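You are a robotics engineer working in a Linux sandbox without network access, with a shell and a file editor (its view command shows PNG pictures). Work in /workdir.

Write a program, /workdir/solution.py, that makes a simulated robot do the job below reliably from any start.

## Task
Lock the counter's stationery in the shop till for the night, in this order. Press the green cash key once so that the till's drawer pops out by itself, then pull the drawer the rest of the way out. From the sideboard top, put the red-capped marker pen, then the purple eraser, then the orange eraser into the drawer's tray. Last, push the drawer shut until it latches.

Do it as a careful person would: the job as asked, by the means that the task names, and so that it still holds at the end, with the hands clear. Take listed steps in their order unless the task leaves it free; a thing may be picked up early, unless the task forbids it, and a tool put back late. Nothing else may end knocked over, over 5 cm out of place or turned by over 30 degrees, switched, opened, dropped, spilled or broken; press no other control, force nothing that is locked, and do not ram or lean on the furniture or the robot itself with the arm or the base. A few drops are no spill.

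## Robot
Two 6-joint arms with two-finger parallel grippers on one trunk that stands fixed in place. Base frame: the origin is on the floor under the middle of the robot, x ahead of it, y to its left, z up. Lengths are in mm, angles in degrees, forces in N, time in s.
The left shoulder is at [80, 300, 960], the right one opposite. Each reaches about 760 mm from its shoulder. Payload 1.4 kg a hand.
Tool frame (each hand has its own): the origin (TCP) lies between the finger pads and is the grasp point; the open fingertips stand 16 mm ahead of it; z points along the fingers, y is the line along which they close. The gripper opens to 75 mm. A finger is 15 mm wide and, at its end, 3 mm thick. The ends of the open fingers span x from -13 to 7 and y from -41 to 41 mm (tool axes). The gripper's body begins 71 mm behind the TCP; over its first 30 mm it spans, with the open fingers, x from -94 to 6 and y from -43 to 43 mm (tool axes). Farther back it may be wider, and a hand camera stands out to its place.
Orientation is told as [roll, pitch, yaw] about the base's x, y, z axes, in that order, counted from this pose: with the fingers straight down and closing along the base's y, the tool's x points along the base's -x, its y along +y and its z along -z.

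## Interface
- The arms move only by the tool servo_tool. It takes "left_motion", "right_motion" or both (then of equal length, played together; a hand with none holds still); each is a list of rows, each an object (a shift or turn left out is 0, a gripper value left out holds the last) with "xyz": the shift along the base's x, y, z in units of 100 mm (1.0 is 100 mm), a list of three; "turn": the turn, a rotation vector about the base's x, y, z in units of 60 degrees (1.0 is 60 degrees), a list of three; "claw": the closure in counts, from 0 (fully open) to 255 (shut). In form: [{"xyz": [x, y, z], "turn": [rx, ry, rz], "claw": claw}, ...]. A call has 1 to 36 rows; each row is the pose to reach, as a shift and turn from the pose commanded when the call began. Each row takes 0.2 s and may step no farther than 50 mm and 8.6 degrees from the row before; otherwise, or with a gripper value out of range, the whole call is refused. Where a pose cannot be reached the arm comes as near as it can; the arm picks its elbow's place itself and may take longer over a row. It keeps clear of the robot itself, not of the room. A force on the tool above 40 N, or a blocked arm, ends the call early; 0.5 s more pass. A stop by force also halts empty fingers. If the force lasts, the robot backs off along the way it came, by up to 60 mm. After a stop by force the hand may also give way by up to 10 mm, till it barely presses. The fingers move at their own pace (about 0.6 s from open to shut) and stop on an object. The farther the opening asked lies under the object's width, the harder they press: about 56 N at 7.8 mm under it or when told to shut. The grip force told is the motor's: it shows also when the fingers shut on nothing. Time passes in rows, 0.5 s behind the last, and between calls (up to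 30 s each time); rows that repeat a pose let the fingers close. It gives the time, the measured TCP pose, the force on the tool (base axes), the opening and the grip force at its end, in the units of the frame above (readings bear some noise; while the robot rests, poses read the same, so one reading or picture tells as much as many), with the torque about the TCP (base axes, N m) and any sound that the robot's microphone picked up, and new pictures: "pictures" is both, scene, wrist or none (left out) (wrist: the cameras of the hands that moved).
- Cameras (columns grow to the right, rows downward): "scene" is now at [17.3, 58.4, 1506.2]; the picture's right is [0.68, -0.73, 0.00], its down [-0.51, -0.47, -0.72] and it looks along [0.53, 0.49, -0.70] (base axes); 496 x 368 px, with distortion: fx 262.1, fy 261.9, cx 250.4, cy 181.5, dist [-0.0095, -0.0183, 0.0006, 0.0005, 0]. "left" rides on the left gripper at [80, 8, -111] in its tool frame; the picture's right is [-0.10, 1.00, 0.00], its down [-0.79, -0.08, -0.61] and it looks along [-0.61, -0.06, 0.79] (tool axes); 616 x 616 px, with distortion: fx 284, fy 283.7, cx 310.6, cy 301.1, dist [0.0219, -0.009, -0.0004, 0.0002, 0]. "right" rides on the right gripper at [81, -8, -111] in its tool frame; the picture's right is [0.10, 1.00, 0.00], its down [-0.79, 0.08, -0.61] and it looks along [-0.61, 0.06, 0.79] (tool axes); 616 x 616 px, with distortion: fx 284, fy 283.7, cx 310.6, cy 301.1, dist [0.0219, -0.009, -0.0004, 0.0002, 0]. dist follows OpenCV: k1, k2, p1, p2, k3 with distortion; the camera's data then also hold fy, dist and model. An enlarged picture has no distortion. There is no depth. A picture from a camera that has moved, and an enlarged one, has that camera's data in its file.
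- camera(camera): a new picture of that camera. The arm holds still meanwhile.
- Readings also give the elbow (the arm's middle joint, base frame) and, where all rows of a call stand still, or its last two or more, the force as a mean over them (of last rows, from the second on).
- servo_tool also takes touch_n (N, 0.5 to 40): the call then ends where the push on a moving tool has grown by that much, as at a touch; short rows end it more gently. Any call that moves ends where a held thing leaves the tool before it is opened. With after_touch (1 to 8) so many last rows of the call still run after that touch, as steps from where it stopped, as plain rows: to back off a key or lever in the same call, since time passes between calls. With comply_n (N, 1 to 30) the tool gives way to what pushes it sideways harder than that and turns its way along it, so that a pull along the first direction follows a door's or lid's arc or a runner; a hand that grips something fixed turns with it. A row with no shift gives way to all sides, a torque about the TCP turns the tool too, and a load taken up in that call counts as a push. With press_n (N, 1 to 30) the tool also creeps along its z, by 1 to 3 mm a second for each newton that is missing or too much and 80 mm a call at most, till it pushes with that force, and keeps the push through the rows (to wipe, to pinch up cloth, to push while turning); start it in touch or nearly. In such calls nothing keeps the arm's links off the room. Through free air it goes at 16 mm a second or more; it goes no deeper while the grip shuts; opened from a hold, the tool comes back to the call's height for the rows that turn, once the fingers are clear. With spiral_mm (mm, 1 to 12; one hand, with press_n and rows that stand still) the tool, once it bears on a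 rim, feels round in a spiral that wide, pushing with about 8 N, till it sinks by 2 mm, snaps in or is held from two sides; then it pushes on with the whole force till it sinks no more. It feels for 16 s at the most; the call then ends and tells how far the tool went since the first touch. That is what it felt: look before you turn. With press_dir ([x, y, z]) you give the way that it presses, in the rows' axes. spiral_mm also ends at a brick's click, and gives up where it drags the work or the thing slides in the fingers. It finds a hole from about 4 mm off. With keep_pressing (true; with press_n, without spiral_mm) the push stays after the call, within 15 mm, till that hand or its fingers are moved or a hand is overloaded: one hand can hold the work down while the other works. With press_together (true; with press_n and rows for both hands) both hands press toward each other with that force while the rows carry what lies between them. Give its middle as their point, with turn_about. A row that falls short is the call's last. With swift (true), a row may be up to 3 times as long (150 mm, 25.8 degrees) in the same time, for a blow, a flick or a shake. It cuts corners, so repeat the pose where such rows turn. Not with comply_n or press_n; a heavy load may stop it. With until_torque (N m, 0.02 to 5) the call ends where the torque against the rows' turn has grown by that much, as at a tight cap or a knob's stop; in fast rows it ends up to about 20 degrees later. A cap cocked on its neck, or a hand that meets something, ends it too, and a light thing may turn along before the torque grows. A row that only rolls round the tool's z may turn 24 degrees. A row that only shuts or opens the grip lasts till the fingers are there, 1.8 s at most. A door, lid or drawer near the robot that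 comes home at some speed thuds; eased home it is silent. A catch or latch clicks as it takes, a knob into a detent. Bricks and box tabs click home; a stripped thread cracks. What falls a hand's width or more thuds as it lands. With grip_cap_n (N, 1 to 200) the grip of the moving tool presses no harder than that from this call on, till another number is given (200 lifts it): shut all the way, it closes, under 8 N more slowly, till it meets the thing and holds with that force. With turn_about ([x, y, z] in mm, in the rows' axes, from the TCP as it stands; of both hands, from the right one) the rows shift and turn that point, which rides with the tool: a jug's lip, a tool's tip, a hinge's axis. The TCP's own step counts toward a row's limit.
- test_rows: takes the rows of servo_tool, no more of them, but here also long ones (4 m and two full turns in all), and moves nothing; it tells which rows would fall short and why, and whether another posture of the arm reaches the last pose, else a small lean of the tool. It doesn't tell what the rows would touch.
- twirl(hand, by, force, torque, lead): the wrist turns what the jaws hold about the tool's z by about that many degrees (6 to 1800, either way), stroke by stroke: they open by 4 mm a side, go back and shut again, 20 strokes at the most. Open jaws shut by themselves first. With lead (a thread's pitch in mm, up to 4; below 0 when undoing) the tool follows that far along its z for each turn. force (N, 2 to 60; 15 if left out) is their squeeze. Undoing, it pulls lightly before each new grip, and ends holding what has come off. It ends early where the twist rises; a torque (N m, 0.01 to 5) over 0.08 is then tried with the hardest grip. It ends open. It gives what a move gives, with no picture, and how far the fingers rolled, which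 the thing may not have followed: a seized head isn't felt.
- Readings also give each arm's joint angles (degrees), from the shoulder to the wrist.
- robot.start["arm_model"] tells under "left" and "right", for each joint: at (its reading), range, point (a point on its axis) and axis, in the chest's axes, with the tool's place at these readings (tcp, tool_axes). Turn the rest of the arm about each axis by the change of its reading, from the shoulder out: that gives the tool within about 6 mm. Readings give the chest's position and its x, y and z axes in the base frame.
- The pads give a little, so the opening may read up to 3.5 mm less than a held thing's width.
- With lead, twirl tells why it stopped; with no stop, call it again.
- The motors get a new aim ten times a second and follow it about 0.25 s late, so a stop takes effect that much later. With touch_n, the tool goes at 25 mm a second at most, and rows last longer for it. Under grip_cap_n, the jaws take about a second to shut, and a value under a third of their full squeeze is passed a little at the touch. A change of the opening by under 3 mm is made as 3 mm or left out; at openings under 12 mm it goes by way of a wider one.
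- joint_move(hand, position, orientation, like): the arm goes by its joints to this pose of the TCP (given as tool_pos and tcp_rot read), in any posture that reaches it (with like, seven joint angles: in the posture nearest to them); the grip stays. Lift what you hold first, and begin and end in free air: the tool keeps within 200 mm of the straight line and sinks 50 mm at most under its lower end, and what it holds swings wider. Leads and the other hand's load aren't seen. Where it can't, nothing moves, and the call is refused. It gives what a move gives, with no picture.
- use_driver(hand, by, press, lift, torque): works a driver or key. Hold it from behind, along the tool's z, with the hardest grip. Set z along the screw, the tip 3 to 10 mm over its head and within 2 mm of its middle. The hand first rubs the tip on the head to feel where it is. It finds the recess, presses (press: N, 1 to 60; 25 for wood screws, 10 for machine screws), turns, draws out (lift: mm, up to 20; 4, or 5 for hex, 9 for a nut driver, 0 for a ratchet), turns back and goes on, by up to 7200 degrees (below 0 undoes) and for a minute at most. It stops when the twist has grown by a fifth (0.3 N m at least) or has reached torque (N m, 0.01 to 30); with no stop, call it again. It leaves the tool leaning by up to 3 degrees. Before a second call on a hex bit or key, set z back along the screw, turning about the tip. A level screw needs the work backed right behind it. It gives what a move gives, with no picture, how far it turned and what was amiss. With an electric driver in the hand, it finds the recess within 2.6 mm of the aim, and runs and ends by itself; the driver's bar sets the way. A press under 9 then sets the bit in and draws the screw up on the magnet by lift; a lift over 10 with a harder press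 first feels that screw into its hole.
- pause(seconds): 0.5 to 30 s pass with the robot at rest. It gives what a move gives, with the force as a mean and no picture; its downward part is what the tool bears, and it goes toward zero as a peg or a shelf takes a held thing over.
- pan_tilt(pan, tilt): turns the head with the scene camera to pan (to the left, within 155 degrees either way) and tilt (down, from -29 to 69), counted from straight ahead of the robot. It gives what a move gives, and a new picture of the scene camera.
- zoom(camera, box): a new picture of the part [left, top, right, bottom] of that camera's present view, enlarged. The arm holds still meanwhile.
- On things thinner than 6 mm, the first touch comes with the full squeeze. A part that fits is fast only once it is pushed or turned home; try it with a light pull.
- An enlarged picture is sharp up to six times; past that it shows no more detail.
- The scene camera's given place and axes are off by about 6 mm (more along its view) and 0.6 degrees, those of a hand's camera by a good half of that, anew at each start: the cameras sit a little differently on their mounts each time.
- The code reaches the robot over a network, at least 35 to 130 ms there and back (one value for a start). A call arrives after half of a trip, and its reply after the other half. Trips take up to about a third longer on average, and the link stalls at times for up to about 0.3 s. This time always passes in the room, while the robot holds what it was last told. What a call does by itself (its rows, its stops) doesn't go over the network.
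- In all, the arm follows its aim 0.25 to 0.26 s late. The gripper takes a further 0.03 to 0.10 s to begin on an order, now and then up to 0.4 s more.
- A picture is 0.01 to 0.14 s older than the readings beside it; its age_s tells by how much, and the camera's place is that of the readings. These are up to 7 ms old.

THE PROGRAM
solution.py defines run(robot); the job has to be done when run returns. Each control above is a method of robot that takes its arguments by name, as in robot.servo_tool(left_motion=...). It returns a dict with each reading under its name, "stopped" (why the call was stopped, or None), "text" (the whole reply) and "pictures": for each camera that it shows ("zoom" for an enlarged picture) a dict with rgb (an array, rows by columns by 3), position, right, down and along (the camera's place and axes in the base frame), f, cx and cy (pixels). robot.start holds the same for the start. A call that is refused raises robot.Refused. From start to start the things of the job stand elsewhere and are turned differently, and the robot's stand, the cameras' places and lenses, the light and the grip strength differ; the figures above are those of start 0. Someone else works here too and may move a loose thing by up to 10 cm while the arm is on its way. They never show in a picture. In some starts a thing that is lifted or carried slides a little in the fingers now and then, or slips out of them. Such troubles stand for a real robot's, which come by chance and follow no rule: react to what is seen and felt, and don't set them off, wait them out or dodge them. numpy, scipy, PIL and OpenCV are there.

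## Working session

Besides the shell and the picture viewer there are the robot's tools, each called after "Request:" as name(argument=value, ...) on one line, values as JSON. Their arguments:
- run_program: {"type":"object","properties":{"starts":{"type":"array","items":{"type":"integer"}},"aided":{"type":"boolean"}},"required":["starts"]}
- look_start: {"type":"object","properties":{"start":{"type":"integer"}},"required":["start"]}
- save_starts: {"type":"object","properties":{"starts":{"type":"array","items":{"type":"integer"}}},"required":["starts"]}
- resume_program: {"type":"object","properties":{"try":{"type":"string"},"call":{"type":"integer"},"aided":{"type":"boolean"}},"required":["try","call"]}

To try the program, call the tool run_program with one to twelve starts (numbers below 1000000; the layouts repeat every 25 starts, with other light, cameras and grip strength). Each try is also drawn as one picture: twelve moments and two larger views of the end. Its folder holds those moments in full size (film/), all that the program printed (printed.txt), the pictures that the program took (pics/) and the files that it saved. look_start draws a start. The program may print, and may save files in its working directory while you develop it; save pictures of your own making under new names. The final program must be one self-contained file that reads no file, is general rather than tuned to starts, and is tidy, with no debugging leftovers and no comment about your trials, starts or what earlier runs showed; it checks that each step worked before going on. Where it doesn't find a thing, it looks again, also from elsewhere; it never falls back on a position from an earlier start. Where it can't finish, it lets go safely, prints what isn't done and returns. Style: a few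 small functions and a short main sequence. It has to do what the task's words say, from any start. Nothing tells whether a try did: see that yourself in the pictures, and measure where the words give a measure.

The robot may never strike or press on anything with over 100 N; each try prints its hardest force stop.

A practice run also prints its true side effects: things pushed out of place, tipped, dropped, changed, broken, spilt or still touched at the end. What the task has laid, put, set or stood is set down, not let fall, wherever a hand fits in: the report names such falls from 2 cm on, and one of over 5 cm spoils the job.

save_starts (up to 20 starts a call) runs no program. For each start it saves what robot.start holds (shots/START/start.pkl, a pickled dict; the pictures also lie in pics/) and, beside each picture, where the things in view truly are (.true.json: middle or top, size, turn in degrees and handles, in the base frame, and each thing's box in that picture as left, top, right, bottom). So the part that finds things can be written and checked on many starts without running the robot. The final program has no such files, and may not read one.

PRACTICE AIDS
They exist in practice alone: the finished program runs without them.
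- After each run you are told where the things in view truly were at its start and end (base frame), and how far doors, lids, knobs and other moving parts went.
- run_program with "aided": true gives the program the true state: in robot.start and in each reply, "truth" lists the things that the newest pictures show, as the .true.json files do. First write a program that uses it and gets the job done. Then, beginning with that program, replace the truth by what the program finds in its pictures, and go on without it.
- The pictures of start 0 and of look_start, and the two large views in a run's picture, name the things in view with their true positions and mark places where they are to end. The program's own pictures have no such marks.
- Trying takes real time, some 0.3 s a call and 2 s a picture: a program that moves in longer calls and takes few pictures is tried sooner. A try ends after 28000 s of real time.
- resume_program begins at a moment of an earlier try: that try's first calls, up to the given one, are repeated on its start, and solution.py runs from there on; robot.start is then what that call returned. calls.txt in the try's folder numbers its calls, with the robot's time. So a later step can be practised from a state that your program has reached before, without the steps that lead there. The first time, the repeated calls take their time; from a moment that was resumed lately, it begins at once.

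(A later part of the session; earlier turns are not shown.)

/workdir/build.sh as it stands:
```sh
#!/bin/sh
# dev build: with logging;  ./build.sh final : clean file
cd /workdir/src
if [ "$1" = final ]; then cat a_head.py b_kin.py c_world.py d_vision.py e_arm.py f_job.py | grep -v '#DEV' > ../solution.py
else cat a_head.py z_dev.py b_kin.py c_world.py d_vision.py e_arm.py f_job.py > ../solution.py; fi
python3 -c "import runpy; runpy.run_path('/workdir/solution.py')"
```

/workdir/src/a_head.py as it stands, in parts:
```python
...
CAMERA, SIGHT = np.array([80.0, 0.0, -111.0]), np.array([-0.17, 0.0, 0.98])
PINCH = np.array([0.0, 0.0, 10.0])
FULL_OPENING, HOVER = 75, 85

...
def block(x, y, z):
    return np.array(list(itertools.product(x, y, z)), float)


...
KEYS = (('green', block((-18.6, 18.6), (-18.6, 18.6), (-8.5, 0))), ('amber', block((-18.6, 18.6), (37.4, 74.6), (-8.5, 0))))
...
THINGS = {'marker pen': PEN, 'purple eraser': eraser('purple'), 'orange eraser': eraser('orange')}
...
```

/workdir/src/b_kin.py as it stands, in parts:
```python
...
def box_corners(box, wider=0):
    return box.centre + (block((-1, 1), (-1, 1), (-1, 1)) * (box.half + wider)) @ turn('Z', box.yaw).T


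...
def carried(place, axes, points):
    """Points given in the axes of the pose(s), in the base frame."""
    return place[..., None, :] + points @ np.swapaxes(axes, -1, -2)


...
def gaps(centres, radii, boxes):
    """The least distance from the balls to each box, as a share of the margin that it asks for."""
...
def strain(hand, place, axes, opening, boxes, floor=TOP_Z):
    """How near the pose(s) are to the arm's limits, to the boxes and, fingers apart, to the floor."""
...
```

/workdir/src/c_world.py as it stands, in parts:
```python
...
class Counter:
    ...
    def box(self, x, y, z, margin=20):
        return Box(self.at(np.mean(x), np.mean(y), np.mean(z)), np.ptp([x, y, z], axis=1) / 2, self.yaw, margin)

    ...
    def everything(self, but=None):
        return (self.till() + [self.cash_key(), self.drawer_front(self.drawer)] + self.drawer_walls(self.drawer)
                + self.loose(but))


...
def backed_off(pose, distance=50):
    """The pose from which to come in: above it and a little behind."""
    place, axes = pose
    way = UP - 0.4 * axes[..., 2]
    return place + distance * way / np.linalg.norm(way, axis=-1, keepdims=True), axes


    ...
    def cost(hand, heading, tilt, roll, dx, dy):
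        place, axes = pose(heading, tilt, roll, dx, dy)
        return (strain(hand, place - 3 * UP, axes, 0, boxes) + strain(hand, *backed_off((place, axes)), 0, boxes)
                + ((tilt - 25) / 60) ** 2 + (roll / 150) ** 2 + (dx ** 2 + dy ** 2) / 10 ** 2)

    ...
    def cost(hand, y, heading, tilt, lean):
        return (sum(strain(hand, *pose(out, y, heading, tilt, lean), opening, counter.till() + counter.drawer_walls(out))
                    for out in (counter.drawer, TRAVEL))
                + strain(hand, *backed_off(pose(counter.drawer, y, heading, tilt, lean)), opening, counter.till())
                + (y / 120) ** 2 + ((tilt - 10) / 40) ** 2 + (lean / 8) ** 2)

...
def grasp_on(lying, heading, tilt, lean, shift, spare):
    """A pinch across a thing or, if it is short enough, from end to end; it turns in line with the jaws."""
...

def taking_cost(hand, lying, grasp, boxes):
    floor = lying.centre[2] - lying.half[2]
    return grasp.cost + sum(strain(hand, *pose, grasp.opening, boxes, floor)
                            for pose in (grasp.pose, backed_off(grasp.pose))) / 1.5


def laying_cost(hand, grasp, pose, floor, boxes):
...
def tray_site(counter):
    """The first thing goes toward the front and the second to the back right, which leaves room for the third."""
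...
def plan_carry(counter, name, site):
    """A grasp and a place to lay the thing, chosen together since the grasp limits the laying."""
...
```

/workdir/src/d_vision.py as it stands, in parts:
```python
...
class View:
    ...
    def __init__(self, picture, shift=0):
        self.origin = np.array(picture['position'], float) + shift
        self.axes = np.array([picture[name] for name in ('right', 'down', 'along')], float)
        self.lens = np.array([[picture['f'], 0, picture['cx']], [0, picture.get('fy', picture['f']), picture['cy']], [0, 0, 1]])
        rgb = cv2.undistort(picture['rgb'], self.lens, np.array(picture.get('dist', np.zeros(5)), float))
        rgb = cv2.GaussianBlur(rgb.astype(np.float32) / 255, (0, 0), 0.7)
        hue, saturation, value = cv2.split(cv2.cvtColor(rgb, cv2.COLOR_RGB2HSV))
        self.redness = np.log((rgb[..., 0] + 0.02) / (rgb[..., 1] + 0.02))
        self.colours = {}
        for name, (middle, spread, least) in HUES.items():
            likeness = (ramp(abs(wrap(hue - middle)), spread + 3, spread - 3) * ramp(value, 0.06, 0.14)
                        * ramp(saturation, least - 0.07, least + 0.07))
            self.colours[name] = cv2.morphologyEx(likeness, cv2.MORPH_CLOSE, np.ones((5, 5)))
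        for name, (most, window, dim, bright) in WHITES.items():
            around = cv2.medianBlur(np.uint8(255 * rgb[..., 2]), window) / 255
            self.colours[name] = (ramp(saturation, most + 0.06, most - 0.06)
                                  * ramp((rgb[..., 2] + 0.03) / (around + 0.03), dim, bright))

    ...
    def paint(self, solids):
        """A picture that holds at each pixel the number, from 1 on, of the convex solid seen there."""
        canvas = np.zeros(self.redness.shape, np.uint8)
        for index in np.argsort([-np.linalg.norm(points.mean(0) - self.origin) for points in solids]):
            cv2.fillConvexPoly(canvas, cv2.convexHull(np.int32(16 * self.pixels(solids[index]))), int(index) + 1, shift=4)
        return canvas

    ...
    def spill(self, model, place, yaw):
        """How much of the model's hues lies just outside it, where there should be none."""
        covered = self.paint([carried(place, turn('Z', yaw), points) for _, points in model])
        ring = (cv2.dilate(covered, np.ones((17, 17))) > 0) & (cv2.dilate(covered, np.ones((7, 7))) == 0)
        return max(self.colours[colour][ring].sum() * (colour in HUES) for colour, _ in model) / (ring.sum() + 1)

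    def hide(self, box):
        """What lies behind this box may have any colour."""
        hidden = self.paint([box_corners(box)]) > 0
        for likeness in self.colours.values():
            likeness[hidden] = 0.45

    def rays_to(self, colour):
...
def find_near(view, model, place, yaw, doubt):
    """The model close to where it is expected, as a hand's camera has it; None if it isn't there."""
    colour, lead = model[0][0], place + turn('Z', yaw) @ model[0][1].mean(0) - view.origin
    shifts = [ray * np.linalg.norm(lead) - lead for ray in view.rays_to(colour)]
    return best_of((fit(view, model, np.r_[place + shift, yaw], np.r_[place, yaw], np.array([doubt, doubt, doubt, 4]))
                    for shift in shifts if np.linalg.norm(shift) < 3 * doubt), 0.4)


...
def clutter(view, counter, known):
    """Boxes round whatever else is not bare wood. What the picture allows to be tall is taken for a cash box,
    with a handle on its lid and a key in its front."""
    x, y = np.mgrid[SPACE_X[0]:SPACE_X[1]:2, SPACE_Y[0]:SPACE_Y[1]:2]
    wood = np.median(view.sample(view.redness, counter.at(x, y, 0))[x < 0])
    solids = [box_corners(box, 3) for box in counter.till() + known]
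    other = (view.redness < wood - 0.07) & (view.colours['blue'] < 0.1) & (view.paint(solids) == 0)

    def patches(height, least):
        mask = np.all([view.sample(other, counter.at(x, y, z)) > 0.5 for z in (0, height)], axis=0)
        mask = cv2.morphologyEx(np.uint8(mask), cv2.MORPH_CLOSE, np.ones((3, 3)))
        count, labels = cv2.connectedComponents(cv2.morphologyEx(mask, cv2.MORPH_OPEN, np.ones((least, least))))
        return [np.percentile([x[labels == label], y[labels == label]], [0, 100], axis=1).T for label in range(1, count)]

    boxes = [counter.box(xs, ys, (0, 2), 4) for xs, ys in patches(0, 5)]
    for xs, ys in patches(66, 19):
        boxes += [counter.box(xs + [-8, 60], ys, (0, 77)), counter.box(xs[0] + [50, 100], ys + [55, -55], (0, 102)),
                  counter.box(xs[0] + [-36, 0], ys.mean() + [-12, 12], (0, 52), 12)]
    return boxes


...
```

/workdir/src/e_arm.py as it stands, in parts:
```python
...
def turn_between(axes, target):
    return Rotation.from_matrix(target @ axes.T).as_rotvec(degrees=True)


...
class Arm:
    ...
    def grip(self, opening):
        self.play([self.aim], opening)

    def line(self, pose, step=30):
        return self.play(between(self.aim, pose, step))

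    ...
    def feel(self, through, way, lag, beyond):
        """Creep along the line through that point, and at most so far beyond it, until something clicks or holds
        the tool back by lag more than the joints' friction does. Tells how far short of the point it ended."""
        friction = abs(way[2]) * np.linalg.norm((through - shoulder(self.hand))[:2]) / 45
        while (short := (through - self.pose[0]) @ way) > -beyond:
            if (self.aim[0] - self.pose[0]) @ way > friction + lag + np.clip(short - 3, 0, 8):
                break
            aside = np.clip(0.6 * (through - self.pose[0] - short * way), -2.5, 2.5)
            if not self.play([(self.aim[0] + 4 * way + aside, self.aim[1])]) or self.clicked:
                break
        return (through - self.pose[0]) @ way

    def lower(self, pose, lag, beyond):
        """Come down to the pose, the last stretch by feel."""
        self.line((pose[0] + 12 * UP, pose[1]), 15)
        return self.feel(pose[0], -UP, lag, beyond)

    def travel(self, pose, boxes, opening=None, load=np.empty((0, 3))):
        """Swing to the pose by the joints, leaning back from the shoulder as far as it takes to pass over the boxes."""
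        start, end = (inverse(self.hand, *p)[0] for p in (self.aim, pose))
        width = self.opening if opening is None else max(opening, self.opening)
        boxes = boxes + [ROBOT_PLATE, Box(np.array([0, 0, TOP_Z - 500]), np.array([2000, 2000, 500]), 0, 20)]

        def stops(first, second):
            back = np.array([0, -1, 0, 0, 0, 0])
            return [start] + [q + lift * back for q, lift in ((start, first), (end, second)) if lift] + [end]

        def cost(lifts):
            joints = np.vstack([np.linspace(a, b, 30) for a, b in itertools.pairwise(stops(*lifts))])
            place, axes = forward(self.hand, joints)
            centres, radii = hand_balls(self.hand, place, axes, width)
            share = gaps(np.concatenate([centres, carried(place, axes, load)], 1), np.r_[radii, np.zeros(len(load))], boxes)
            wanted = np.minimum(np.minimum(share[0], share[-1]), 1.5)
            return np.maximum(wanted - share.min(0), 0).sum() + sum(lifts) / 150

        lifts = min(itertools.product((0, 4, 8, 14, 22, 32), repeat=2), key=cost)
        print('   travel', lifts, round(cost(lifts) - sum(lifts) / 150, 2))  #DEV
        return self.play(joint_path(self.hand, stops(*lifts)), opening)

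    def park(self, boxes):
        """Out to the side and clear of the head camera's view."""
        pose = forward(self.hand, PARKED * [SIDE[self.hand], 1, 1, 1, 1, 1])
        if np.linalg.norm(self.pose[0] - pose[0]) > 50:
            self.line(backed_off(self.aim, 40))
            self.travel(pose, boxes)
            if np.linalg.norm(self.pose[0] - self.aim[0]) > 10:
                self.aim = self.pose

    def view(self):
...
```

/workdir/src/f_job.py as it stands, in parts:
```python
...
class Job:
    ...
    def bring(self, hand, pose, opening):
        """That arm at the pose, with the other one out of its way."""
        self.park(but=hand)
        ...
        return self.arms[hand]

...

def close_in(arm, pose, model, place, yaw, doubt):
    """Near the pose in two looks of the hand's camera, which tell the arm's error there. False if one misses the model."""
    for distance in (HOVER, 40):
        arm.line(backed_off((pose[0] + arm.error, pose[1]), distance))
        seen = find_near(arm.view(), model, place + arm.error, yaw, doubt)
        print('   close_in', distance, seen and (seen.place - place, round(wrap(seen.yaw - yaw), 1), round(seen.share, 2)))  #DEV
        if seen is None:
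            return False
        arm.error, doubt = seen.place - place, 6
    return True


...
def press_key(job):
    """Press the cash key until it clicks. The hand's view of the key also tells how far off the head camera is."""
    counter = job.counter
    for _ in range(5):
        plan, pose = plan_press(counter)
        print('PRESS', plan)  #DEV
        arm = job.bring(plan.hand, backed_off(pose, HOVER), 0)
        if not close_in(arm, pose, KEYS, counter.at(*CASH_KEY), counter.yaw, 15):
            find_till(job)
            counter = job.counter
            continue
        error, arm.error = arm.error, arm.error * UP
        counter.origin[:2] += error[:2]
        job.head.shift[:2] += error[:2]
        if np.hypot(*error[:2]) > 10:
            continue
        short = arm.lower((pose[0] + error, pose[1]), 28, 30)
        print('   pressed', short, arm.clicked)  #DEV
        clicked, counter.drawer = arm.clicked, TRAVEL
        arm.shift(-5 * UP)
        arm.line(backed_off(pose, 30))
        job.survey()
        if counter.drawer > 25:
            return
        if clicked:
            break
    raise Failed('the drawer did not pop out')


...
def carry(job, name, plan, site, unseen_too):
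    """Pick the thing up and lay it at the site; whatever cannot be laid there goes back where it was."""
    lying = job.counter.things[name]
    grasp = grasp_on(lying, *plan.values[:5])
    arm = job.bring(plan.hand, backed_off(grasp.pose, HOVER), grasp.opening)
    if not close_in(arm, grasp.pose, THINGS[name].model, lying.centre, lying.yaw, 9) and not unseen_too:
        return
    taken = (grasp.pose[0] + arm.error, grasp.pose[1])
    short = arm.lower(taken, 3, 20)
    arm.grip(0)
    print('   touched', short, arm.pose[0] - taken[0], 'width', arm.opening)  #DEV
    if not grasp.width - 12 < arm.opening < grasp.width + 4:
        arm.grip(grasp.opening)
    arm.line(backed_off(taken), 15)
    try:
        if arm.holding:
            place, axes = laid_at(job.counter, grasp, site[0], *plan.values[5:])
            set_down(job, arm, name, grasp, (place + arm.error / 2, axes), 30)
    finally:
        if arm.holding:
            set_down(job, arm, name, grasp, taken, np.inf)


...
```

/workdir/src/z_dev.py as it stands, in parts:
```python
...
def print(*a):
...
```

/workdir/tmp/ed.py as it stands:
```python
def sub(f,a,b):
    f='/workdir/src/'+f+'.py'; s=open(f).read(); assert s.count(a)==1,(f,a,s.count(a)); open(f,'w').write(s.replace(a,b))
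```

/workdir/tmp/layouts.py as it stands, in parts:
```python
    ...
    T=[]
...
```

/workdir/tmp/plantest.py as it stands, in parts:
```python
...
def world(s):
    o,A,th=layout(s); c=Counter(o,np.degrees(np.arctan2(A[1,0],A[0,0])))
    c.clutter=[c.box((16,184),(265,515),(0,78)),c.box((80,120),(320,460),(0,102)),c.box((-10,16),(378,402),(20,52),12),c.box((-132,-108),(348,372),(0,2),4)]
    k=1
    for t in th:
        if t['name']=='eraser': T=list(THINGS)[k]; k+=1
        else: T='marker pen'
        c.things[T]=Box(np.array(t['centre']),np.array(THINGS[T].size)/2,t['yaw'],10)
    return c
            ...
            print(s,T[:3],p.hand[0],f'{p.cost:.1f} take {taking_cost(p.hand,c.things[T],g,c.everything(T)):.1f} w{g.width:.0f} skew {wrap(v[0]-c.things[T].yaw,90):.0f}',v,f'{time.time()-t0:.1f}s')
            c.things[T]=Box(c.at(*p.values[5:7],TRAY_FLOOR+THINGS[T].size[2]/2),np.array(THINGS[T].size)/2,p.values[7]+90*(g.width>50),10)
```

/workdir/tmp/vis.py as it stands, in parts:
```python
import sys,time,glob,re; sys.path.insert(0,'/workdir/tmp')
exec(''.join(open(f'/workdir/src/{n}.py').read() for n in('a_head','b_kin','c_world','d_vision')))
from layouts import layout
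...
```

```bash
cd /workdir
cat > tmp/e.py <<'E'
exec(open('/workdir/tmp/ed.py').read())
sub('d_vision',"counter.box(xs[0] + [-36, 0], ys.mean() + [-12, 12], (0, 52), 12)]","counter.box(xs[0] + [-44, 0], ys.mean() + [-16, 12], (0, 48))]")
sub('d_vision',"""        self.colours = {}
""","""        self.colours, self.hidden = {}, np.zeros(hue.shape, bool)
""")
sub('d_vision',"""        ring = (cv2.dilate(covered, np.ones((17, 17))) > 0) & (cv2.dilate(covered, np.ones((7, 7))) == 0)
""","""        ring = (cv2.dilate(covered, np.ones((17, 17))) > 0) & (cv2.dilate(covered, np.ones((7, 7))) == 0) & ~self.hidden
""")
sub('d_vision',"""        hidden = self.paint([box_corners(box)]) > 0
        for likeness in self.colours.values():
            likeness[hidden] = 0.45
""","""        self.hidden = self.paint([box_corners(box)]) > 0
        for likeness in self.colours.values():
            likeness[self.hidden] = 0.45
""")
sub('c_world',"""    floor = lying.centre[2] - lying.half[2]
    return grasp.cost + sum(strain(hand, *pose, grasp.opening, boxes, floor)
                            for pose in (grasp.pose, backed_off(grasp.pose))) / 1.5
""","""    floor, poses = lying.centre[2] - lying.half[2], [backed_off(grasp.pose, distance) for distance in (0, 25, 50)]
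    sight = lying.centre + (carried(*poses[-1], CAMERA[None]) - lying.centre) * np.linspace(0.2, 0.9, 8)[:, None]
    hidden = np.clip(0.6 - gaps(sight, 0, boxes).min(-1), 0, 1.2)
    return grasp.cost + 4 * hidden + sum(strain(hand, *pose, grasp.opening, boxes, floor) for pose in poses) / 2
""")
sub('e_arm',"""        while (short := (through - self.pose[0]) @ way) > -beyond:
            if (self.aim[0] - self.pose[0]) @ way > friction + lag + np.clip(short - 3, 0, 8):
                break
            aside = np.clip(0.6 * (through - self.pose[0] - short * way), -2.5, 2.5)
""","""        before = np.inf
        while (short := (through - self.pose[0]) @ way) > -beyond:
            if (self.aim[0] - self.pose[0]) @ way > friction + lag + np.clip(short - 3, 0, 8):
                break
            aside = np.clip(0.6 * (through - self.pose[0] - short * way), -2.5, 2.5) * (before - short > 2)
            before = short
""")
sub('e_arm',"""            if np.linalg.norm(self.pose[0] - self.aim[0]) > 10:
""","""            if np.linalg.norm(self.pose[0] - pose[0]) > 10 or np.linalg.norm(turn_between(self.pose[1], pose[1])) > 3:
""")
sub('f_job',"""    short = arm.lower(taken, 3, 20)
    arm.grip(0)
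    print('   touched', short, arm.pose[0] - taken[0], 'width', arm.opening)  #DEV
    if not grasp.width - 12 < arm.opening < grasp.width + 4:
""","""    short = arm.lower(taken, 3, 20)
    if short < 18:
        arm.grip(0)
    print('   touched', short, arm.pose[0] - taken[0], 'width', arm.opening)  #DEV
    if not grasp.width - 12 < arm.opening < grasp.width + 4:
""")
E
python3 tmp/e.py; sed -i 's/c.box((-10,16),(378,402),(20,52),12)/c.box((-20,24),(379,407),(0,48))/; s/c.box((16,184),(265,515),(0,78))/c.box((16,184),(268,520),(0,77))/' tmp/plantest.py
sed -i 's/^            c.things\[T\]=Box(c.at(\*p.values/            c.stowed.add(T); c.things[T]=Box(c.at(*p.values/' tmp/plantest.py
(python3 tmp/plantest.py carry 0 3 20 24 > tmp/o1.txt &  python3 tmp/plantest.py carry 8 15 13 14 7 > tmp/o2.txt; wait); cat tmp/o1.txt tmp/o2.txt; grep -n "travel.*0.61" -B12 -A4 runs/011_start305/log.txt | sed 's/\(left\|right\) joints allow.*//' | cut -c1-150 | tail -8
```

```text
(array([20., 30., 70., 40., 25., 60.]), np.float64(52.909424736025585))
0 pur l 3.3 take 2.2 w22 skew 9 [  89.    2.   -9.    1.   35. -283.   38.  -46.    6.  -11.] 1.9s
3 mar l 1.3 take 0.3 w18 skew 0 [  27.   36.   -3.   -1.   35. -280.  -26.  -53.   36.   -6.] 2.1s
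3 pur l 1.6 take 0.1 w22 skew 0 [ -48.   31.    1.    0.   36. -247.  -85.  -45.   32.    9.] 2.1s
3 ora l 6.8 take 6.4 w22 skew -12 [ -34.   32.   13.   -2.   36. -264.   76.   46.   29.    2.] 2.1s
20 pur l 1.1 take 0.1 w22 skew 0 [  20.   28.   -0.   -0.   36. -281.   -1.  -57.   30.   -6.] 2.1s
20 ora l 8.6 take 7.9 w22 skew 23 [  44.   25.   -1.    3.    9. -253.  -81.  -39.   26.    3.] 2.1s
24 pur l 1.3 take 0.1 w22 skew 1 [  33.   20.    0.   -0.   36. -277.   -1.   45.   18.   -0.] 2.1s
24 ora l 13.5 take 12.5 w22 skew 25 [  41.   28.    2.    4.    9. -260.  -69.   45.   28.   -0.] 2.1s
(array([20., 30., 70., 40., 25., 60.]), np.float64(52.909424736025585))
8 mar r 4.0 take 2.3 w18 skew 15 [  -9.   48.   11.   -1.   35. -275.   50.   88.   47.    4.] 4.3s
8 pur r 1.2 take 0.5 w22 skew -2 [  95.    6.   -7.    0.   36. -253.  -70.   86.    8.   -5.] 4.4s
8 ora r 9.4 take 6.7 w22 skew -17 [   2.   49.  -11.   -0.    9. -243.   12.   90.   33.   -7.] 2.2s
15 mar l 1.0 take 0.1 w18 skew 0 [  68.   15.   -1.   -1.   36. -280.   16.  -52.   15.   -7.] 2.2s
15 pur l 2.9 take 2.0 w22 skew -4 [  39.   31.   -8.   -0.   25. -250.  -77.  -45.   31.    6.] 2.3s
15 ora l 5.2 take 3.4 w22 skew 21 [ -42.   31.    8.   -1.   35. -247.    5.  -52.   18.    6.] 2.3s
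13 mar r 1.7 take 0.7 w18 skew -3 [  68.   45.   -1.   -3.   36. -280.   47.   96.   45.    5.] 4.5s
13 pur r 2.4 take 1.5 w22 skew 4 [  66.   25.   -6.   -2.   36. -259.  -70.   -0.   25.   -1.] 4.4s
13 ora l 4.3 take 2.6 w22 skew 18 [ -90.   48.    9.    0.   36. -247.   83.  -85.   42.    7.] 4.4s
14 mar l 2.1 take 0.4 w18 skew -0 [  45.   46.   -1.   -1.   36. -275.   50.  -91.   48.   -1.] 2.3s
14 pur l 3.7 take 0.4 w22 skew 0 [ -69.   46.    2.   -1.   36. -246.  -62.  -88.   53.   21.] 4.3s
14 ora l 8.9 take 5.8 w22 skew 17 [ -43.   55.   14.   -5.   36. -243.   68.  -92.   40.   13.] 2.2s
7 mar l 1.1 take 0.1 w18 skew 0 [ -56.   30.   -1.   -1.   36. -280.   47.  -97.   30.   -5.] 4.5s
7 pur l 4.0 take 3.1 w62 skew 2 [ -17.   46.    0.   -0.   36. -244.  -40.   -2.   46.   -6.] 2.3s
7 ora l 6.3 take 5.6 w62 skew 10 [ -76.   53.    2.   -1.   36. -242.   44.   -2.   42.    2.] 4.5s
141-      .170s l at [619.1  67.7 828.1] err [11.6  6.9 20.5] 3.1 F [-1.2, 1.4, 5.0] w 20.8   
142-   touched 7.918737812281847 [ 0.2 -8.6  4.5] width 20.8
143-      .172s l at [605.1  79.9 857.5] err [ -3.2  -0.8 -14.8] 1.4 F [0.1, -1.2, -3.5] w 20.8   
144:   travel (8, 4) 0.61
145-      .175s l at [ 527.2 -179.2  939.9] err [-1.1  0.7 -1.6] 0.6 F [3.5, -2.7, 1.9] w 20.8   
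146-      .177s l at [ 530.2 -180.2  863.8] err [1.  0.5 1.9] 0.4 F [7.2, -6.3, -0.1] w 20.8   
147-      .178s l at [ 528.5 -180.   857.7] err [-0.   1.  -0.2] 0.6 F [2.1, -2.0, 0.1] w 20.8   
148-      .179s l at [ 529.3 -181.1  858.3] err [0.4 0.3 4.4] 0.3 F [2.4, -1.6, 2.5] w 20.8   
```

```bash
cd /workdir; cat > tmp/e.py <<'E'
exec(open('/workdir/tmp/ed.py').read())
sub('c_world',"""def taking_cost(hand, lying, grasp, boxes):
    floor, poses = lying.centre[2] - lying.half[2], [backed_off(grasp.pose, distance) for distance in (0, 25, 50)]
    sight = lying.centre + (carried(*poses[-1], CAMERA[None]) - lying.centre) * np.linspace(0.2, 0.9, 8)[:, None]
    hidden = np.clip(0.6 - gaps(sight, 0, boxes).min(-1), 0, 1.2)
    return grasp.cost + 4 * hidden + sum(strain(hand, *pose, grasp.opening, boxes, floor) for pose in poses) / 2
""",'''def screening(lying, pose, boxes):
    """How much the boxes come between the hand's camera and the thing: 0 for a clear view, about 1 for none."""
    sight = lying.centre + (carried(*pose, CAMERA[None]) - lying.centre) * np.linspace(0.2, 0.9, 8)[:, None]
    return np.clip(0.6 - gaps(sight, 0, boxes).min(-1), 0, 1.2)


def lookouts(hand, lying, grasp, boxes):
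    """A pose above the grasp from which the hand's camera sees the thing and, if it does so too, a nearer one."""
    (place, axes), near = backed_off(grasp.pose, HOVER), backed_off(grasp.pose, NEAR)
    shifts = block(range(-60, 61, 20), range(-60, 61, 20), (0, 20, 40))
    costs = (strain(hand, place + shifts, axes, grasp.opening, boxes) + 8 * screening(lying, (place + shifts, axes), boxes)
             + (shifts ** 2).sum(1) / 70 ** 2)
    return [(place + shifts[costs.argmin()], axes)] + ([near] if screening(lying, near, boxes) < 0.35 else [])


def taking_cost(hand, lying, grasp, boxes):
    floor, poses = lying.centre[2] - lying.half[2], [backed_off(grasp.pose, distance) for distance in (0, 25, 50)]
    return (grasp.cost + 1.5 * screening(lying, poses[-1], boxes)
            + sum(strain(hand, *pose, grasp.opening, boxes, floor) for pose in poses) / 2)
''')
sub('a_head',"FULL_OPENING, HOVER = 75, 85","FULL_OPENING, HOVER, NEAR = 75, 85, 40")
sub('f_job','''def close_in(arm, pose, model, place, yaw, doubt):
    """Near the pose in two looks of the hand's camera, which tell the arm's error there. False if one misses the model."""
    for distance in (HOVER, 40):
        arm.line(backed_off((pose[0] + arm.error, pose[1]), distance))
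        seen = find_near(arm.view(), model, place + arm.error, yaw, doubt)
        print('   close_in', distance, seen''','''def close_in(arm, poses, model, place, yaw, doubt):
    """Look at the model from each pose, which tells the arm's error there. False if a look misses it."""
    for pose in poses:
        arm.line((pose[0] + arm.error, pose[1]))
        seen = find_near(arm.view(), model, place + arm.error, yaw, doubt)
        print('   close_in', 40 if pose is poses[-1] else 85, seen''')
sub('f_job',"""        if not close_in(arm, pose, KEYS, counter""","""        if not close_in(arm, [backed_off(pose, HOVER), backed_off(pose, NEAR)], KEYS, counter""")
sub('f_job',"""    arm = job.bring(plan.hand, backed_off(grasp.pose, HOVER), grasp.opening)
    if not close_in(arm, grasp.pose, THINGS[name].model, lying.centre, lying.yaw, 9) and not unseen_too:
        return
    taken = (grasp.pose[0] + arm.error, grasp.pose[1])
""","""    looks = lookouts(plan.hand, lying, grasp, job.counter.everything(but=name))
    print('   looks', len(looks), looks[0][0] - backed_off(grasp.pose, HOVER)[0])  #DEV
    arm = job.bring(plan.hand, looks[0], grasp.opening)
    if not close_in(arm, looks, THINGS[name].model, lying.centre, lying.yaw, 9) and not unseen_too:
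        return
    taken = (grasp.pose[0] + arm.error, grasp.pose[1])
    if arm.aim[0][2] > backed_off(taken, HOVER - 20)[0][2]:
        arm.line(backed_off(taken, HOVER))
""")
sub('e_arm',"""        print('   travel', lifts, round(cost(lifts) - sum(lifts) / 150, 2))  #DEV
""","""        print('   travel', lifts, round(cost(lifts) - sum(lifts) / 150, 2))  #DEV
""")
E
python3 tmp/e.py
cat > tmp/t.py <<'E'
import sys; sys.argv=sys.argv[:1]; __name__='x'
exec(open('/workdir/tmp/plantest.py').read())
for s in (3,20,24,8,15,14):
    c=world(s); c.drawer=150; T='orange eraser'; c.things={T:c.things[T]}
    p=plan_carry(c,T,tray_site(c)); g=grasp_on(c.things[T],*p.values[:5]); B=c.everything(T)
    L=lookouts(p.hand,c.things[T],g,B); print(s,round(p.cost,1),p.values,len(L),L[0][0]-backed_off(g.pose,HOVER)[0],100*screening(c.things[T],L[0],B),100*screening(c.things[T],backed_off(g.pose,40),B))
E
python3 tmp/t.py
```

```text
3 6.2 [ -34.   32.   13.   -0.   36. -282.   51.  -59.   32.   -4.] 1 [  0. -40.   0.] 0.0 49.284405
20 9.1 [  44.   25.   -1.    0.    9. -278.  -15.   45.   24.    0.] 2 [-20.   0.   0.] 0.0 0.0
24 13.6 [  41.   28.    2.    0.    9. -280.   -4.  -58.   29.   -6.] 2 [-20.   0.  20.] 0.0 0.0
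8 7.9 [   2.   49.   -9.    0.    9. -280.  -83.  -99.   44.   -4.] 2 [0. 0. 0.] 0.0 0.0
15 4.4 [ -42.   31.    8.   -0.   36. -282.   49.  -59.   31.   -5.] 2 [0. 0. 0.] 0.0 0.0
14 8.8 [ -41.   55.   15.   -0.   36. -273.   59.   -0.   41.    0.] 2 [-20.   0.   0.] 0.0 0.0
```

```bash
cd /workdir; cat > tmp/e.py <<'E'
exec(open('/workdir/tmp/ed.py').read())
sub('f_job',"""    if arm.aim[0][2] > backed_off(taken, HOVER - 20)[0][2]:
        arm.line(backed_off(taken, HOVER))
""","""    arm.line(backed_off(taken, NEAR if len(looks) > 1 else HOVER))
""")
E
python3 tmp/e.py; ./build.sh
```

```text
(no output)
```

Request:
run_program(starts=[325,328,301,302,306,307,308,309])

```text
start 325: the program ran to its end; ended at 285 s after 230 calls; force stops 0; side effects: none; picture: runs/012_start325/film.png
truly, at the start (base frame, mm): cash till key middle [666.0, 267.0, 934.0], slid to -0.0 (shut 0.0, open 4.0); till drawer middle [598.0, 357.0, 832.0], slid to 0.0 (shut 0.0, open 150.0); marker pen middle [272.0, 577.0, 809.0], turned -80.0 degrees; till coin tray top [556.0, 316.0, 816.0], turned -45.0 degrees; eraser middle [476.0, 540.0, 806.0], turned -100.0 degrees; twenty pence till key middle [508.0, 426.0, 934.0], slid to -0.0 (shut 0.0, open 4.0); fifty pence till key middle [547.0, 386.0, 934.0], slid to -0.0 (shut 0.0, open 4.0); one pound fifty till key middle [587.0, 346.0, 934.0], slid to -0.0 (shut 0.0, open 4.0); clear till key middle [626.0, 307.0, 934.0], slid to -0.0 (shut 0.0, open 4.0); shop till middle [636.0, 396.0, 902.0], turned -45.0 degrees
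truly, at the end (base frame, mm): cash till key middle [666.0, 267.0, 934.0], slid to -0.0 (shut 0.0, open 4.0); till drawer middle [598.0, 358.0, 832.0], slid to -0.0 (shut 0.0, open 150.0); marker pen middle [547.0, 305.0, 826.0], turned 132.0 degrees; till coin tray top [557.0, 316.0, 816.0], turned -45.0 degrees; eraser middle [571.0, 331.0, 822.0], turned 135.0 degrees
truly, parts that move: cash till key slides from 0 (shut) to 4 (open) mm: -0 at the start, -0 to 4 on the way, -0 at the end; till drawer slides from 0 (shut) to 150 (open) mm: 0 at the start, 0 to 150 on the way, -0 at the end; twenty pence till key slides from 0 (shut) to 4 (open) mm: -0 at the start, -0 to -0 on the way, -0 at the end; fifty pence till key slides from 0 (shut) to 4 (open) mm: -0 at the start, -0 to -0 on the way, -0 at the end; one pound fifty till key slides from 0 (shut) to 4 (open) mm: -0 at the start, -0 to -0 on the way, -0 at the end; clear till key slides from 0 (shut) to 4 (open) mm: -0 at the start, -0 to -0 on the way, -0 at the end; cash box lid turns from 0 (shut) to 105 (open) degrees: -0 at the start, -0 to -0 on the way, -0 at the end; cash box key turns from 0 (shut) to 90 (open) degrees: 0 at the start, 0 to 0 on the way, 0 at the end

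start 328: the program ran to its end; ended at 237 s after 174 calls; force stops 0; side effects: none; picture: runs/012_start328/film.png
truly, at the start (base frame, mm): cash till key middle [737.0, 197.0, 934.0], slid to -0.0 (shut 0.0, open 4.0); till drawer middle [669.0, 287.0, 832.0], slid to 0.0 (shut 0.0, open 150.0); marker pen middle [456.0, 401.0, 809.0], turned 27.0 degrees; till coin tray top [627.0, 245.0, 816.0], turned -45.0 degrees; eraser middle [355.0, 423.0, 806.0], turned -48.0 degrees; eraser middle [576.0, 501.0, 806.0], turned 158.0 degrees; twenty pence till key middle [578.0, 355.0, 934.0], slid to -0.0 (shut 0.0, open 4.0); coin middle [368.0, 495.0, 801.0], turned -45.0 degrees; fifty pence till key middle [618.0, 315.0, 934.0], slid to -0.0 (shut 0.0, open 4.0); one pound fifty till key middle [658.0, 276.0, 934.0], slid to -0.0 (shut 0.0, open 4.0); clear till key middle [697.0, 236.0, 934.0], slid to -0.0 (shut 0.0, open 4.0); shop till middle [707.0, 325.0, 902.0], turned -45.0 degrees; cash box lid middle [500.0, 670.0, 876.0], turned to -0.0 degrees (shut 0.0, open 105.0); cash box middle [502.0, 672.0, 826.0], turned -45.0 degrees; top sideboard drawer middle [334.0, 631.0, 630.0], slid to 0.0 (shut 0.0, open 308.0)
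truly, at the end (base frame, mm): cash till key middle [737.0, 197.0, 934.0], slid to -0.0 (shut 0.0, open 4.0); till drawer middle [669.0, 287.0, 832.0], slid to -0.0 (shut 0.0, open 150.0); marker pen middle [631.0, 225.0, 825.0], turned -52.0 degrees; till coin tray top [627.0, 245.0, 816.0], turned -45.0 degrees; eraser middle [567.0, 312.0, 822.0], turned -135.0 degrees
truly, parts that move: cash till key slides from 0 (shut) to 4 (open) mm: -0 at the start, -0 to 3.6 on the way, -0 at the end; till drawer slides from 0 (shut) to 150 (open) mm: 0 at the start, 0 to 150 on the way, -0 at the end; twenty pence till key slides from 0 (shut) to 4 (open) mm: -0 at the start, -0 to -0 on the way, -0 at the end; fifty pence till key slides from 0 (shut) to 4 (open) mm: -0 at the start, -0 to -0 on the way, -0 at the end; one pound fifty till key slides from 0 (shut) to 4 (open) mm: -0 at the start, -0 to -0 on the way, -0 at the end; clear till key slides from 0 (shut) to 4 (open) mm: -0 at the start, -0 to -0 on the way, -0 at the end; cash box lid turns from 0 (shut) to 105 (open) degrees: -0 at the start, -0 to -0 on the way, -0 at the end; top sideboard drawer slides from 0 (shut) to 308 (open) mm: 0 at the start, 0 to 0 on the way, 0 at the end

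start 301: the program ran to its end; ended at 236 s after 178 calls; force stops 0; side effects: none; picture: runs/012_start301/film.png
truly, at the start (base frame, mm): cash till key middle [737.0, 197.0, 934.0], slid to -0.0 (shut 0.0, open 4.0); till drawer middle [669.0, 287.0, 832.0], slid to 0.0 (shut 0.0, open 150.0); marker pen middle [470.0, 463.0, 809.0], turned 137.0 degrees; eraser middle [421.0, 371.0, 806.0], turned 174.0 degrees; eraser middle [556.0, 482.0, 806.0], turned -166.0 degrees; twenty pence till key middle [578.0, 355.0, 934.0], slid to -0.0 (shut 0.0, open 4.0); coin middle [368.0, 495.0, 801.0], turned -45.0 degrees; fifty pence till key middle [618.0, 315.0, 934.0], slid to -0.0 (shut 0.0, open 4.0); one pound fifty till key middle [658.0, 276.0, 934.0], slid to -0.0 (shut 0.0, open 4.0); clear till key middle [697.0, 236.0, 934.0], slid to -0.0 (shut 0.0, open 4.0); shop till middle [707.0, 325.0, 902.0], turned -45.0 degrees; cash box lid middle [500.0, 670.0, 876.0], turned to -0.0 degrees (shut 0.0, open 105.0); cash box middle [502.0, 672.0, 826.0], turned -45.0 degrees; top sideboard drawer middle [334.0, 631.0, 630.0], slid to 0.0 (shut 0.0, open 308.0)
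truly, at the end (base frame, mm): cash till key middle [737.0, 197.0, 934.0], slid to -0.0 (shut 0.0, open 4.0); till drawer middle [669.0, 287.0, 832.0], slid to -0.0 (shut 0.0, open 150.0); marker pen middle [597.0, 247.0, 826.0], turned 124.0 degrees; till coin tray top [627.0, 245.0, 816.0], turned -45.0 degrees; eraser middle [637.0, 267.0, 822.0], turned 128.0 degrees
truly, parts that move: cash till key slides from 0 (shut) to 4 (open) mm: -0 at the start, -0 to 4 on the way, -0 at the end; till drawer slides from 0 (shut) to 150 (open) mm: 0 at the start, 0 to 150 on the way, -0 at the end; twenty pence till key slides from 0 (shut) to 4 (open) mm: -0 at the start, -0 to -0 on the way, -0 at the end; fifty pence till key slides from 0 (shut) to 4 (open) mm: -0 at the start, -0 to -0 on the way, -0 at the end; one pound fifty till key slides from 0 (shut) to 4 (open) mm: -0 at the start, -0 to -0 on the way, -0 at the end; clear till key slides from 0 (shut) to 4 (open) mm: -0 at the start, -0 to -0 on the way, -0 at the end; cash box lid turns from 0 (shut) to 105 (open) degrees: -0 at the start, -0 to -0 on the way, -0 at the end; top sideboard drawer slides from 0 (shut) to 308 (open) mm: 0 at the start, 0 to 0 on the way, 0 at the end

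start 302: the program ran to its end; ended at 260 s after 187 calls; force stops 0; side effects: none; picture: runs/012_start302/film.png
truly, at the start (base frame, mm): cash till key middle [660.0, -282.0, 934.0], slid to -0.0 (shut 0.0, open 4.0); till drawer middle [676.0, -170.0, 832.0], slid to 0.0 (shut 0.0, open 150.0); marker pen middle [624.0, 222.0, 809.0], turned -12.0 degrees; till coin tray top [617.0, -170.0, 816.0], turned -90.0 degrees; eraser middle [565.0, 44.0, 806.0], turned 152.0 degrees; eraser middle [674.0, 34.0, 806.0], turned 160.0 degrees; coin middle [610.0, 190.0, 801.0], turned -90.0 degrees; clear till key middle [660.0, -226.0, 934.0], slid to -0.0 (shut 0.0, open 4.0); one pound fifty till key middle [660.0, -170.0, 934.0], slid to -0.0 (shut 0.0, open 4.0); fifty pence till key middle [660.0, -114.0, 934.0], slid to -0.0 (shut 0.0, open 4.0); cash box key middle [739.0, 219.0, 836.0], turned to 0.0 degrees (shut 0.0, open 90.0); twenty pence till key middle [660.0, -58.0, 934.0], slid to -0.0 (shut 0.0, open 4.0); top sideboard drawer middle [682.0, 310.0, 630.0], slid to 0.0 (shut 0.0, open 308.0); shop till middle [730.0, -170.0, 902.0], turned -90.0 degrees; cash box lid middle [828.0, 220.0, 876.0], turned to -0.0 degrees (shut 0.0, open 105.0); floral cotton square middle [722.0, 587.0, 801.0], its own corners [[572.0, 742.0, 801.0], [568.0, 460.0, 803.0], [854.0, 444.0, 801.0], [860.0, 727.0, 803.0]], 100% lying open
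truly, at the end (base frame, mm): cash till key middle [660.0, -282.0, 934.0], slid to -0.0 (shut 0.0, open 4.0); till drawer middle [676.0, -170.0, 832.0], slid to -0.0 (shut 0.0, open 150.0); marker pen middle [596.0, -117.0, 825.0], turned -94.0 degrees; till coin tray top [617.0, -170.0, 816.0], turned -90.0 degrees; eraser middle [636.0, -124.0, 822.0], turned 94.0 degrees
truly, parts that move: cash till key slides from 0 (shut) to 4 (open) mm: -0 at the start, -0 to 4 on the way, -0 at the end; till drawer slides from 0 (shut) to 150 (open) mm: 0 at the start, 0 to 150 on the way, -0 at the end; clear till key slides from 0 (shut) to 4 (open) mm: -0 at the start, -0 to -0 on the way, -0 at the end; one pound fifty till key slides from 0 (shut) to 4 (open) mm: -0 at the start, -0 to -0 on the way, -0 at the end; fifty pence till key slides from 0 (shut) to 4 (open) mm: -0 at the start, -0 to -0 on the way, -0 at the end; cash box key turns from 0 (shut) to 90 (open) degrees: 0 at the start, 0 to 0 on the way, 0 at the end; twenty pence till key slides from 0 (shut) to 4 (open) mm: -0 at the start, -0 to -0 on the way, -0 at the end; top sideboard drawer slides from 0 (shut) to 308 (open) mm: 0 at the start, 0 to 0 on the way, 0 at the end

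start 306: the program ran to its end; ended at 247 s after 184 calls; force stops 0; side effects: none; picture: runs/012_start306/film.png
truly, at the start (base frame, mm): cash till key middle [737.0, 126.0, 934.0], slid to -0.0 (shut 0.0, open 4.0); till drawer middle [669.0, 216.0, 832.0], slid to 0.0 (shut 0.0, open 150.0); marker pen middle [415.0, 443.0, 809.0], turned 134.0 degrees; eraser middle [456.0, 305.0, 806.0], turned -74.0 degrees; eraser middle [539.0, 396.0, 806.0], turned 6.0 degrees; coin middle [368.0, 424.0, 801.0], turned -45.0 degrees; twenty pence till key middle [578.0, 284.0, 934.0], slid to -0.0 (shut 0.0, open 4.0); fifty pence till key middle [618.0, 245.0, 934.0], slid to -0.0 (shut 0.0, open 4.0); one pound fifty till key middle [658.0, 205.0, 934.0], slid to -0.0 (shut 0.0, open 4.0); cash box lid middle [500.0, 599.0, 876.0], turned to -0.0 degrees (shut 0.0, open 105.0); cash box middle [502.0, 601.0, 826.0], turned -45.0 degrees; clear till key middle [697.0, 165.0, 934.0], slid to -0.0 (shut 0.0, open 4.0); shop till middle [707.0, 255.0, 902.0], turned -45.0 degrees; top sideboard drawer middle [334.0, 560.0, 630.0], slid to 0.0 (shut 0.0, open 308.0); shop till plug middle [670.0, 600.0, 1000.0], turned -45.0 degrees; shop till cord middle [781.0, 456.0, 818.0]
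truly, at the end (base frame, mm): cash till key middle [737.0, 126.0, 934.0], slid to -0.0 (shut 0.0, open 4.0); till drawer middle [669.0, 216.0, 832.0], slid to -0.0 (shut 0.0, open 150.0); marker pen middle [593.0, 204.0, 824.0], turned 123.0 degrees; eraser middle [633.0, 204.0, 822.0], turned -48.0 degrees
truly, parts that move: cash till key slides from 0 (shut) to 4 (open) mm: -0 at the start, -0 to 1.7 on the way, -0 at the end; till drawer slides from 0 (shut) to 150 (open) mm: 0 at the start, 0 to 150 on the way, -0 at the end; twenty pence till key slides from 0 (shut) to 4 (open) mm: -0 at the start, -0 to -0 on the way, -0 at the end; fifty pence till key slides from 0 (shut) to 4 (open) mm: -0 at the start, -0 to -0 on the way, -0 at the end; one pound fifty till key slides from 0 (shut) to 4 (open) mm: -0 at the start, -0 to -0 on the way, -0 at the end; cash box lid turns from 0 (shut) to 105 (open) degrees: -0 at the start, -0 to -0 on the way, -0 at the end; clear till key slides from 0 (shut) to 4 (open) mm: -0 at the start, -0 to -0 on the way, -0 at the end; top sideboard drawer slides from 0 (shut) to 308 (open) mm: 0 at the start, 0 to 0 on the way, 0 at the end

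start 307: the program ran to its end; ended at 257 s after 182 calls; force stops 0; side effects: none; picture: runs/012_start307/film.png
truly, at the start (base frame, mm): cash till key middle [610.0, -232.0, 934.0], slid to -0.0 (shut 0.0, open 4.0); till drawer middle [626.0, -120.0, 832.0], slid to 0.0 (shut 0.0, open 150.0); marker pen middle [520.0, 256.0, 810.0], turned 124.0 degrees; eraser middle [659.0, 170.0, 806.0], turned -109.0 degrees; eraser middle [630.0, 72.0, 806.0], turned -176.0 degrees; coin middle [560.0, 240.0, 801.0], turned -90.0 degrees; clear till key middle [610.0, -176.0, 934.0], slid to -0.0 (shut 0.0, open 4.0); one pound fifty till key middle [610.0, -120.0, 934.0], slid to -0.0 (shut 0.0, open 4.0); cash box key middle [689.0, 269.0, 836.0], turned to 0.0 degrees (shut 0.0, open 90.0); fifty pence till key middle [610.0, -64.0, 934.0], slid to -0.0 (shut 0.0, open 4.0); top sideboard drawer middle [632.0, 360.0, 630.0], slid to 0.0 (shut 0.0, open 308.0); bag of carded red buttons middle [520.0, -625.0, 765.0], turned -86.0 degrees; twenty pence till key middle [610.0, -8.0, 934.0], slid to -0.0 (shut 0.0, open 4.0); shop till middle [680.0, -120.0, 902.0], turned -90.0 degrees; cash box lid middle [778.0, 270.0, 876.0], turned to -0.0 degrees (shut 0.0, open 105.0); cash box middle [780.0, 270.0, 826.0], turned -90.0 degrees
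truly, at the end (base frame, mm): cash till key middle [610.0, -232.0, 934.0], slid to -0.0 (shut 0.0, open 4.0); till drawer middle [626.0, -120.0, 832.0], slid to -0.0 (shut 0.0, open 150.0); eraser middle [578.0, -78.0, 822.0], turned 98.0 degrees
truly, parts that move: cash till key slides from 0 (shut) to 4 (open) mm: -0 at the start, -0 to 4 on the way, -0 at the end; till drawer slides from 0 (shut) to 150 (open) mm: 0 at the start, 0 to 150 on the way, -0 at the end; clear till key slides from 0 (shut) to 4 (open) mm: -0 at the start, -0 to -0 on the way, -0 at the end; one pound fifty till key slides from 0 (shut) to 4 (open) mm: -0 at the start, -0 to -0 on the way, -0 at the end; cash box key turns from 0 (shut) to 90 (open) degrees: 0 at the start, 0 to 0 on the way, 0 at the end; fifty pence till key slides from 0 (shut) to 4 (open) mm: -0 at the start, -0 to -0 on the way, -0 at the end; top sideboard drawer slides from 0 (shut) to 308 (open) mm: 0 at the start, 0 to 0 on the way, 0 at the end; twenty pence till key slides from 0 (shut) to 4 (open) mm: -0 at the start, -0 to -0 on the way, -0 at the end

start 308: the program ran to its end; ended at 273 s after 191 calls; force stops 0; side effects: none; picture: runs/012_start308/film.png
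truly, at the start (base frame, mm): cash till key middle [610.0, -432.0, 934.0], slid to -0.0 (shut 0.0, open 4.0); till drawer middle [626.0, -320.0, 832.0], slid to 0.0 (shut 0.0, open 150.0); marker pen middle [586.0, 81.0, 808.0], turned -24.0 degrees; eraser middle [508.0, -56.0, 806.0], turned -83.0 degrees; eraser middle [686.0, -110.0, 806.0], turned -161.0 degrees; coin middle [560.0, 40.0, 801.0], turned -90.0 degrees; floral cotton square middle [672.0, 437.0, 801.0], its own corners [[522.0, 592.0, 801.0], [518.0, 310.0, 803.0], [804.0, 294.0, 801.0], [810.0, 577.0, 803.0]], 100% lying open; bag of carded red buttons middle [520.0, -825.0, 765.0], turned -86.0 degrees; top sideboard drawer middle [632.0, 160.0, 630.0], slid to 0.0 (shut 0.0, open 308.0); cash box key middle [689.0, 69.0, 836.0], turned to 0.0 degrees (shut 0.0, open 90.0); bag of carded blue buttons middle [455.0, -925.0, 765.0], turned -95.0 degrees; cash box lid middle [778.0, 70.0, 876.0], turned to -0.0 degrees (shut 0.0, open 105.0)
truly, at the end (base frame, mm): cash till key middle [610.0, -432.0, 934.0], slid to -0.0 (shut 0.0, open 4.0); till drawer middle [626.0, -320.0, 832.0], slid to -0.0 (shut 0.0, open 150.0); marker pen middle [559.0, -358.0, 824.0], turned -92.0 degrees; eraser middle [576.0, -256.0, 822.0], turned -16.0 degrees; eraser middle [558.0, -212.0, 822.0], turned -171.0 degrees
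truly, parts that move: cash till key slides from 0 (shut) to 4 (open) mm: -0 at the start, -0 to 3.7 on the way, -0 at the end; till drawer slides from 0 (shut) to 150 (open) mm: 0 at the start, 0 to 150 on the way, -0 at the end; top sideboard drawer slides from 0 (shut) to 308 (open) mm: 0 at the start, 0 to 0 on the way, 0 at the end; cash box key turns from 0 (shut) to 90 (open) degrees: 0 at the start, 0 to 0 on the way, 0 at the end; cash box lid turns from 0 (shut) to 105 (open) degrees: -0 at the start, -0 to -0 on the way, -0 at the end; clear till key slides from 0 (shut) to 4 (open) mm: -0 at the start, -0 to -0 on the way, -0 at the end; one pound fifty till key slides from 0 (shut) to 4 (open) mm: -0 at the start, -0 to -0 on the way, -0 at the end; fifty pence till key slides from 0 (shut) to 4 (open) mm: -0 at the start, -0 to -0 on the way, -0 at the end

start 309: the program ran to its end; ended at 269 s after 186 calls; force stops 0; side effects: none; picture: runs/012_start309/film.png
truly, at the start (base frame, mm): cash till key middle [660.0, -282.0, 934.0], slid to -0.0 (shut 0.0, open 4.0); till drawer middle [676.0, -170.0, 832.0], slid to 0.0 (shut 0.0, open 150.0); marker pen middle [597.0, 139.0, 809.0], turned 167.0 degrees; till coin tray top [617.0, -170.0, 816.0], turned -90.0 degrees; eraser middle [698.0, 137.0, 806.0], turned 108.0 degrees; eraser middle [635.0, 68.0, 806.0], turned 123.0 degrees; coin middle [610.0, 190.0, 801.0], turned -90.0 degrees; clear till key middle [660.0, -226.0, 934.0], slid to -0.0 (shut 0.0, open 4.0); one pound fifty till key middle [660.0, -170.0, 934.0], slid to -0.0 (shut 0.0, open 4.0); fifty pence till key middle [660.0, -114.0, 934.0], slid to -0.0 (shut 0.0, open 4.0); twenty pence till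 key middle [660.0, -58.0, 934.0], slid to -0.0 (shut 0.0, open 4.0); top sideboard drawer middle [682.0, 310.0, 630.0], slid to 0.0 (shut 0.0, open 308.0); shop till middle [730.0, -170.0, 902.0], turned -90.0 degrees; bag of carded red buttons middle [570.0, -675.0, 765.0], turned -86.0 degrees; cash box lid middle [828.0, 220.0, 876.0], turned to -0.0 degrees (shut 0.0, open 105.0); floral cotton square middle [722.0, 587.0, 801.0], its own corners [[572.0, 742.0, 801.0], [568.0, 460.0, 803.0], [854.0, 444.0, 801.0], [860.0, 727.0, 803.0]], 100% lying open
truly, at the end (base frame, mm): cash till key middle [660.0, -282.0, 934.0], slid to -0.0 (shut 0.0, open 4.0); till drawer middle [676.0, -170.0, 832.0], slid to -0.0 (shut 0.0, open 150.0); marker pen middle [599.0, -115.0, 826.0], turned 88.0 degrees; till coin tray top [617.0, -170.0, 816.0], turned -90.0 degrees; eraser middle [641.0, -95.0, 822.0], turned 89.0 degrees
truly, parts that move: cash till key slides from 0 (shut) to 4 (open) mm: -0 at the start, -0 to 4 on the way, -0 at the end; till drawer slides from 0 (shut) to 150 (open) mm: 0 at the start, 0 to 150 on the way, -0 at the end; clear till key slides from 0 (shut) to 4 (open) mm: -0 at the start, -0 to -0 on the way, -0 at the end; one pound fifty till key slides from 0 (shut) to 4 (open) mm: -0 at the start, -0 to -0 on the way, -0 at the end; fifty pence till key slides from 0 (shut) to 4 (open) mm: -0 at the start, -0 to -0 on the way, -0 at the end; twenty pence till key slides from 0 (shut) to 4 (open) mm: -0 at the start, -0 to -0 on the way, -0 at the end; top sideboard drawer slides from 0 (shut) to 308 (open) mm: 0 at the start, 0 to 0 on the way, 0 at the end; cash box lid turns from 0 (shut) to 105 (open) degrees: -0 at the start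, -0 to -0 on the way, -0 at the end
```

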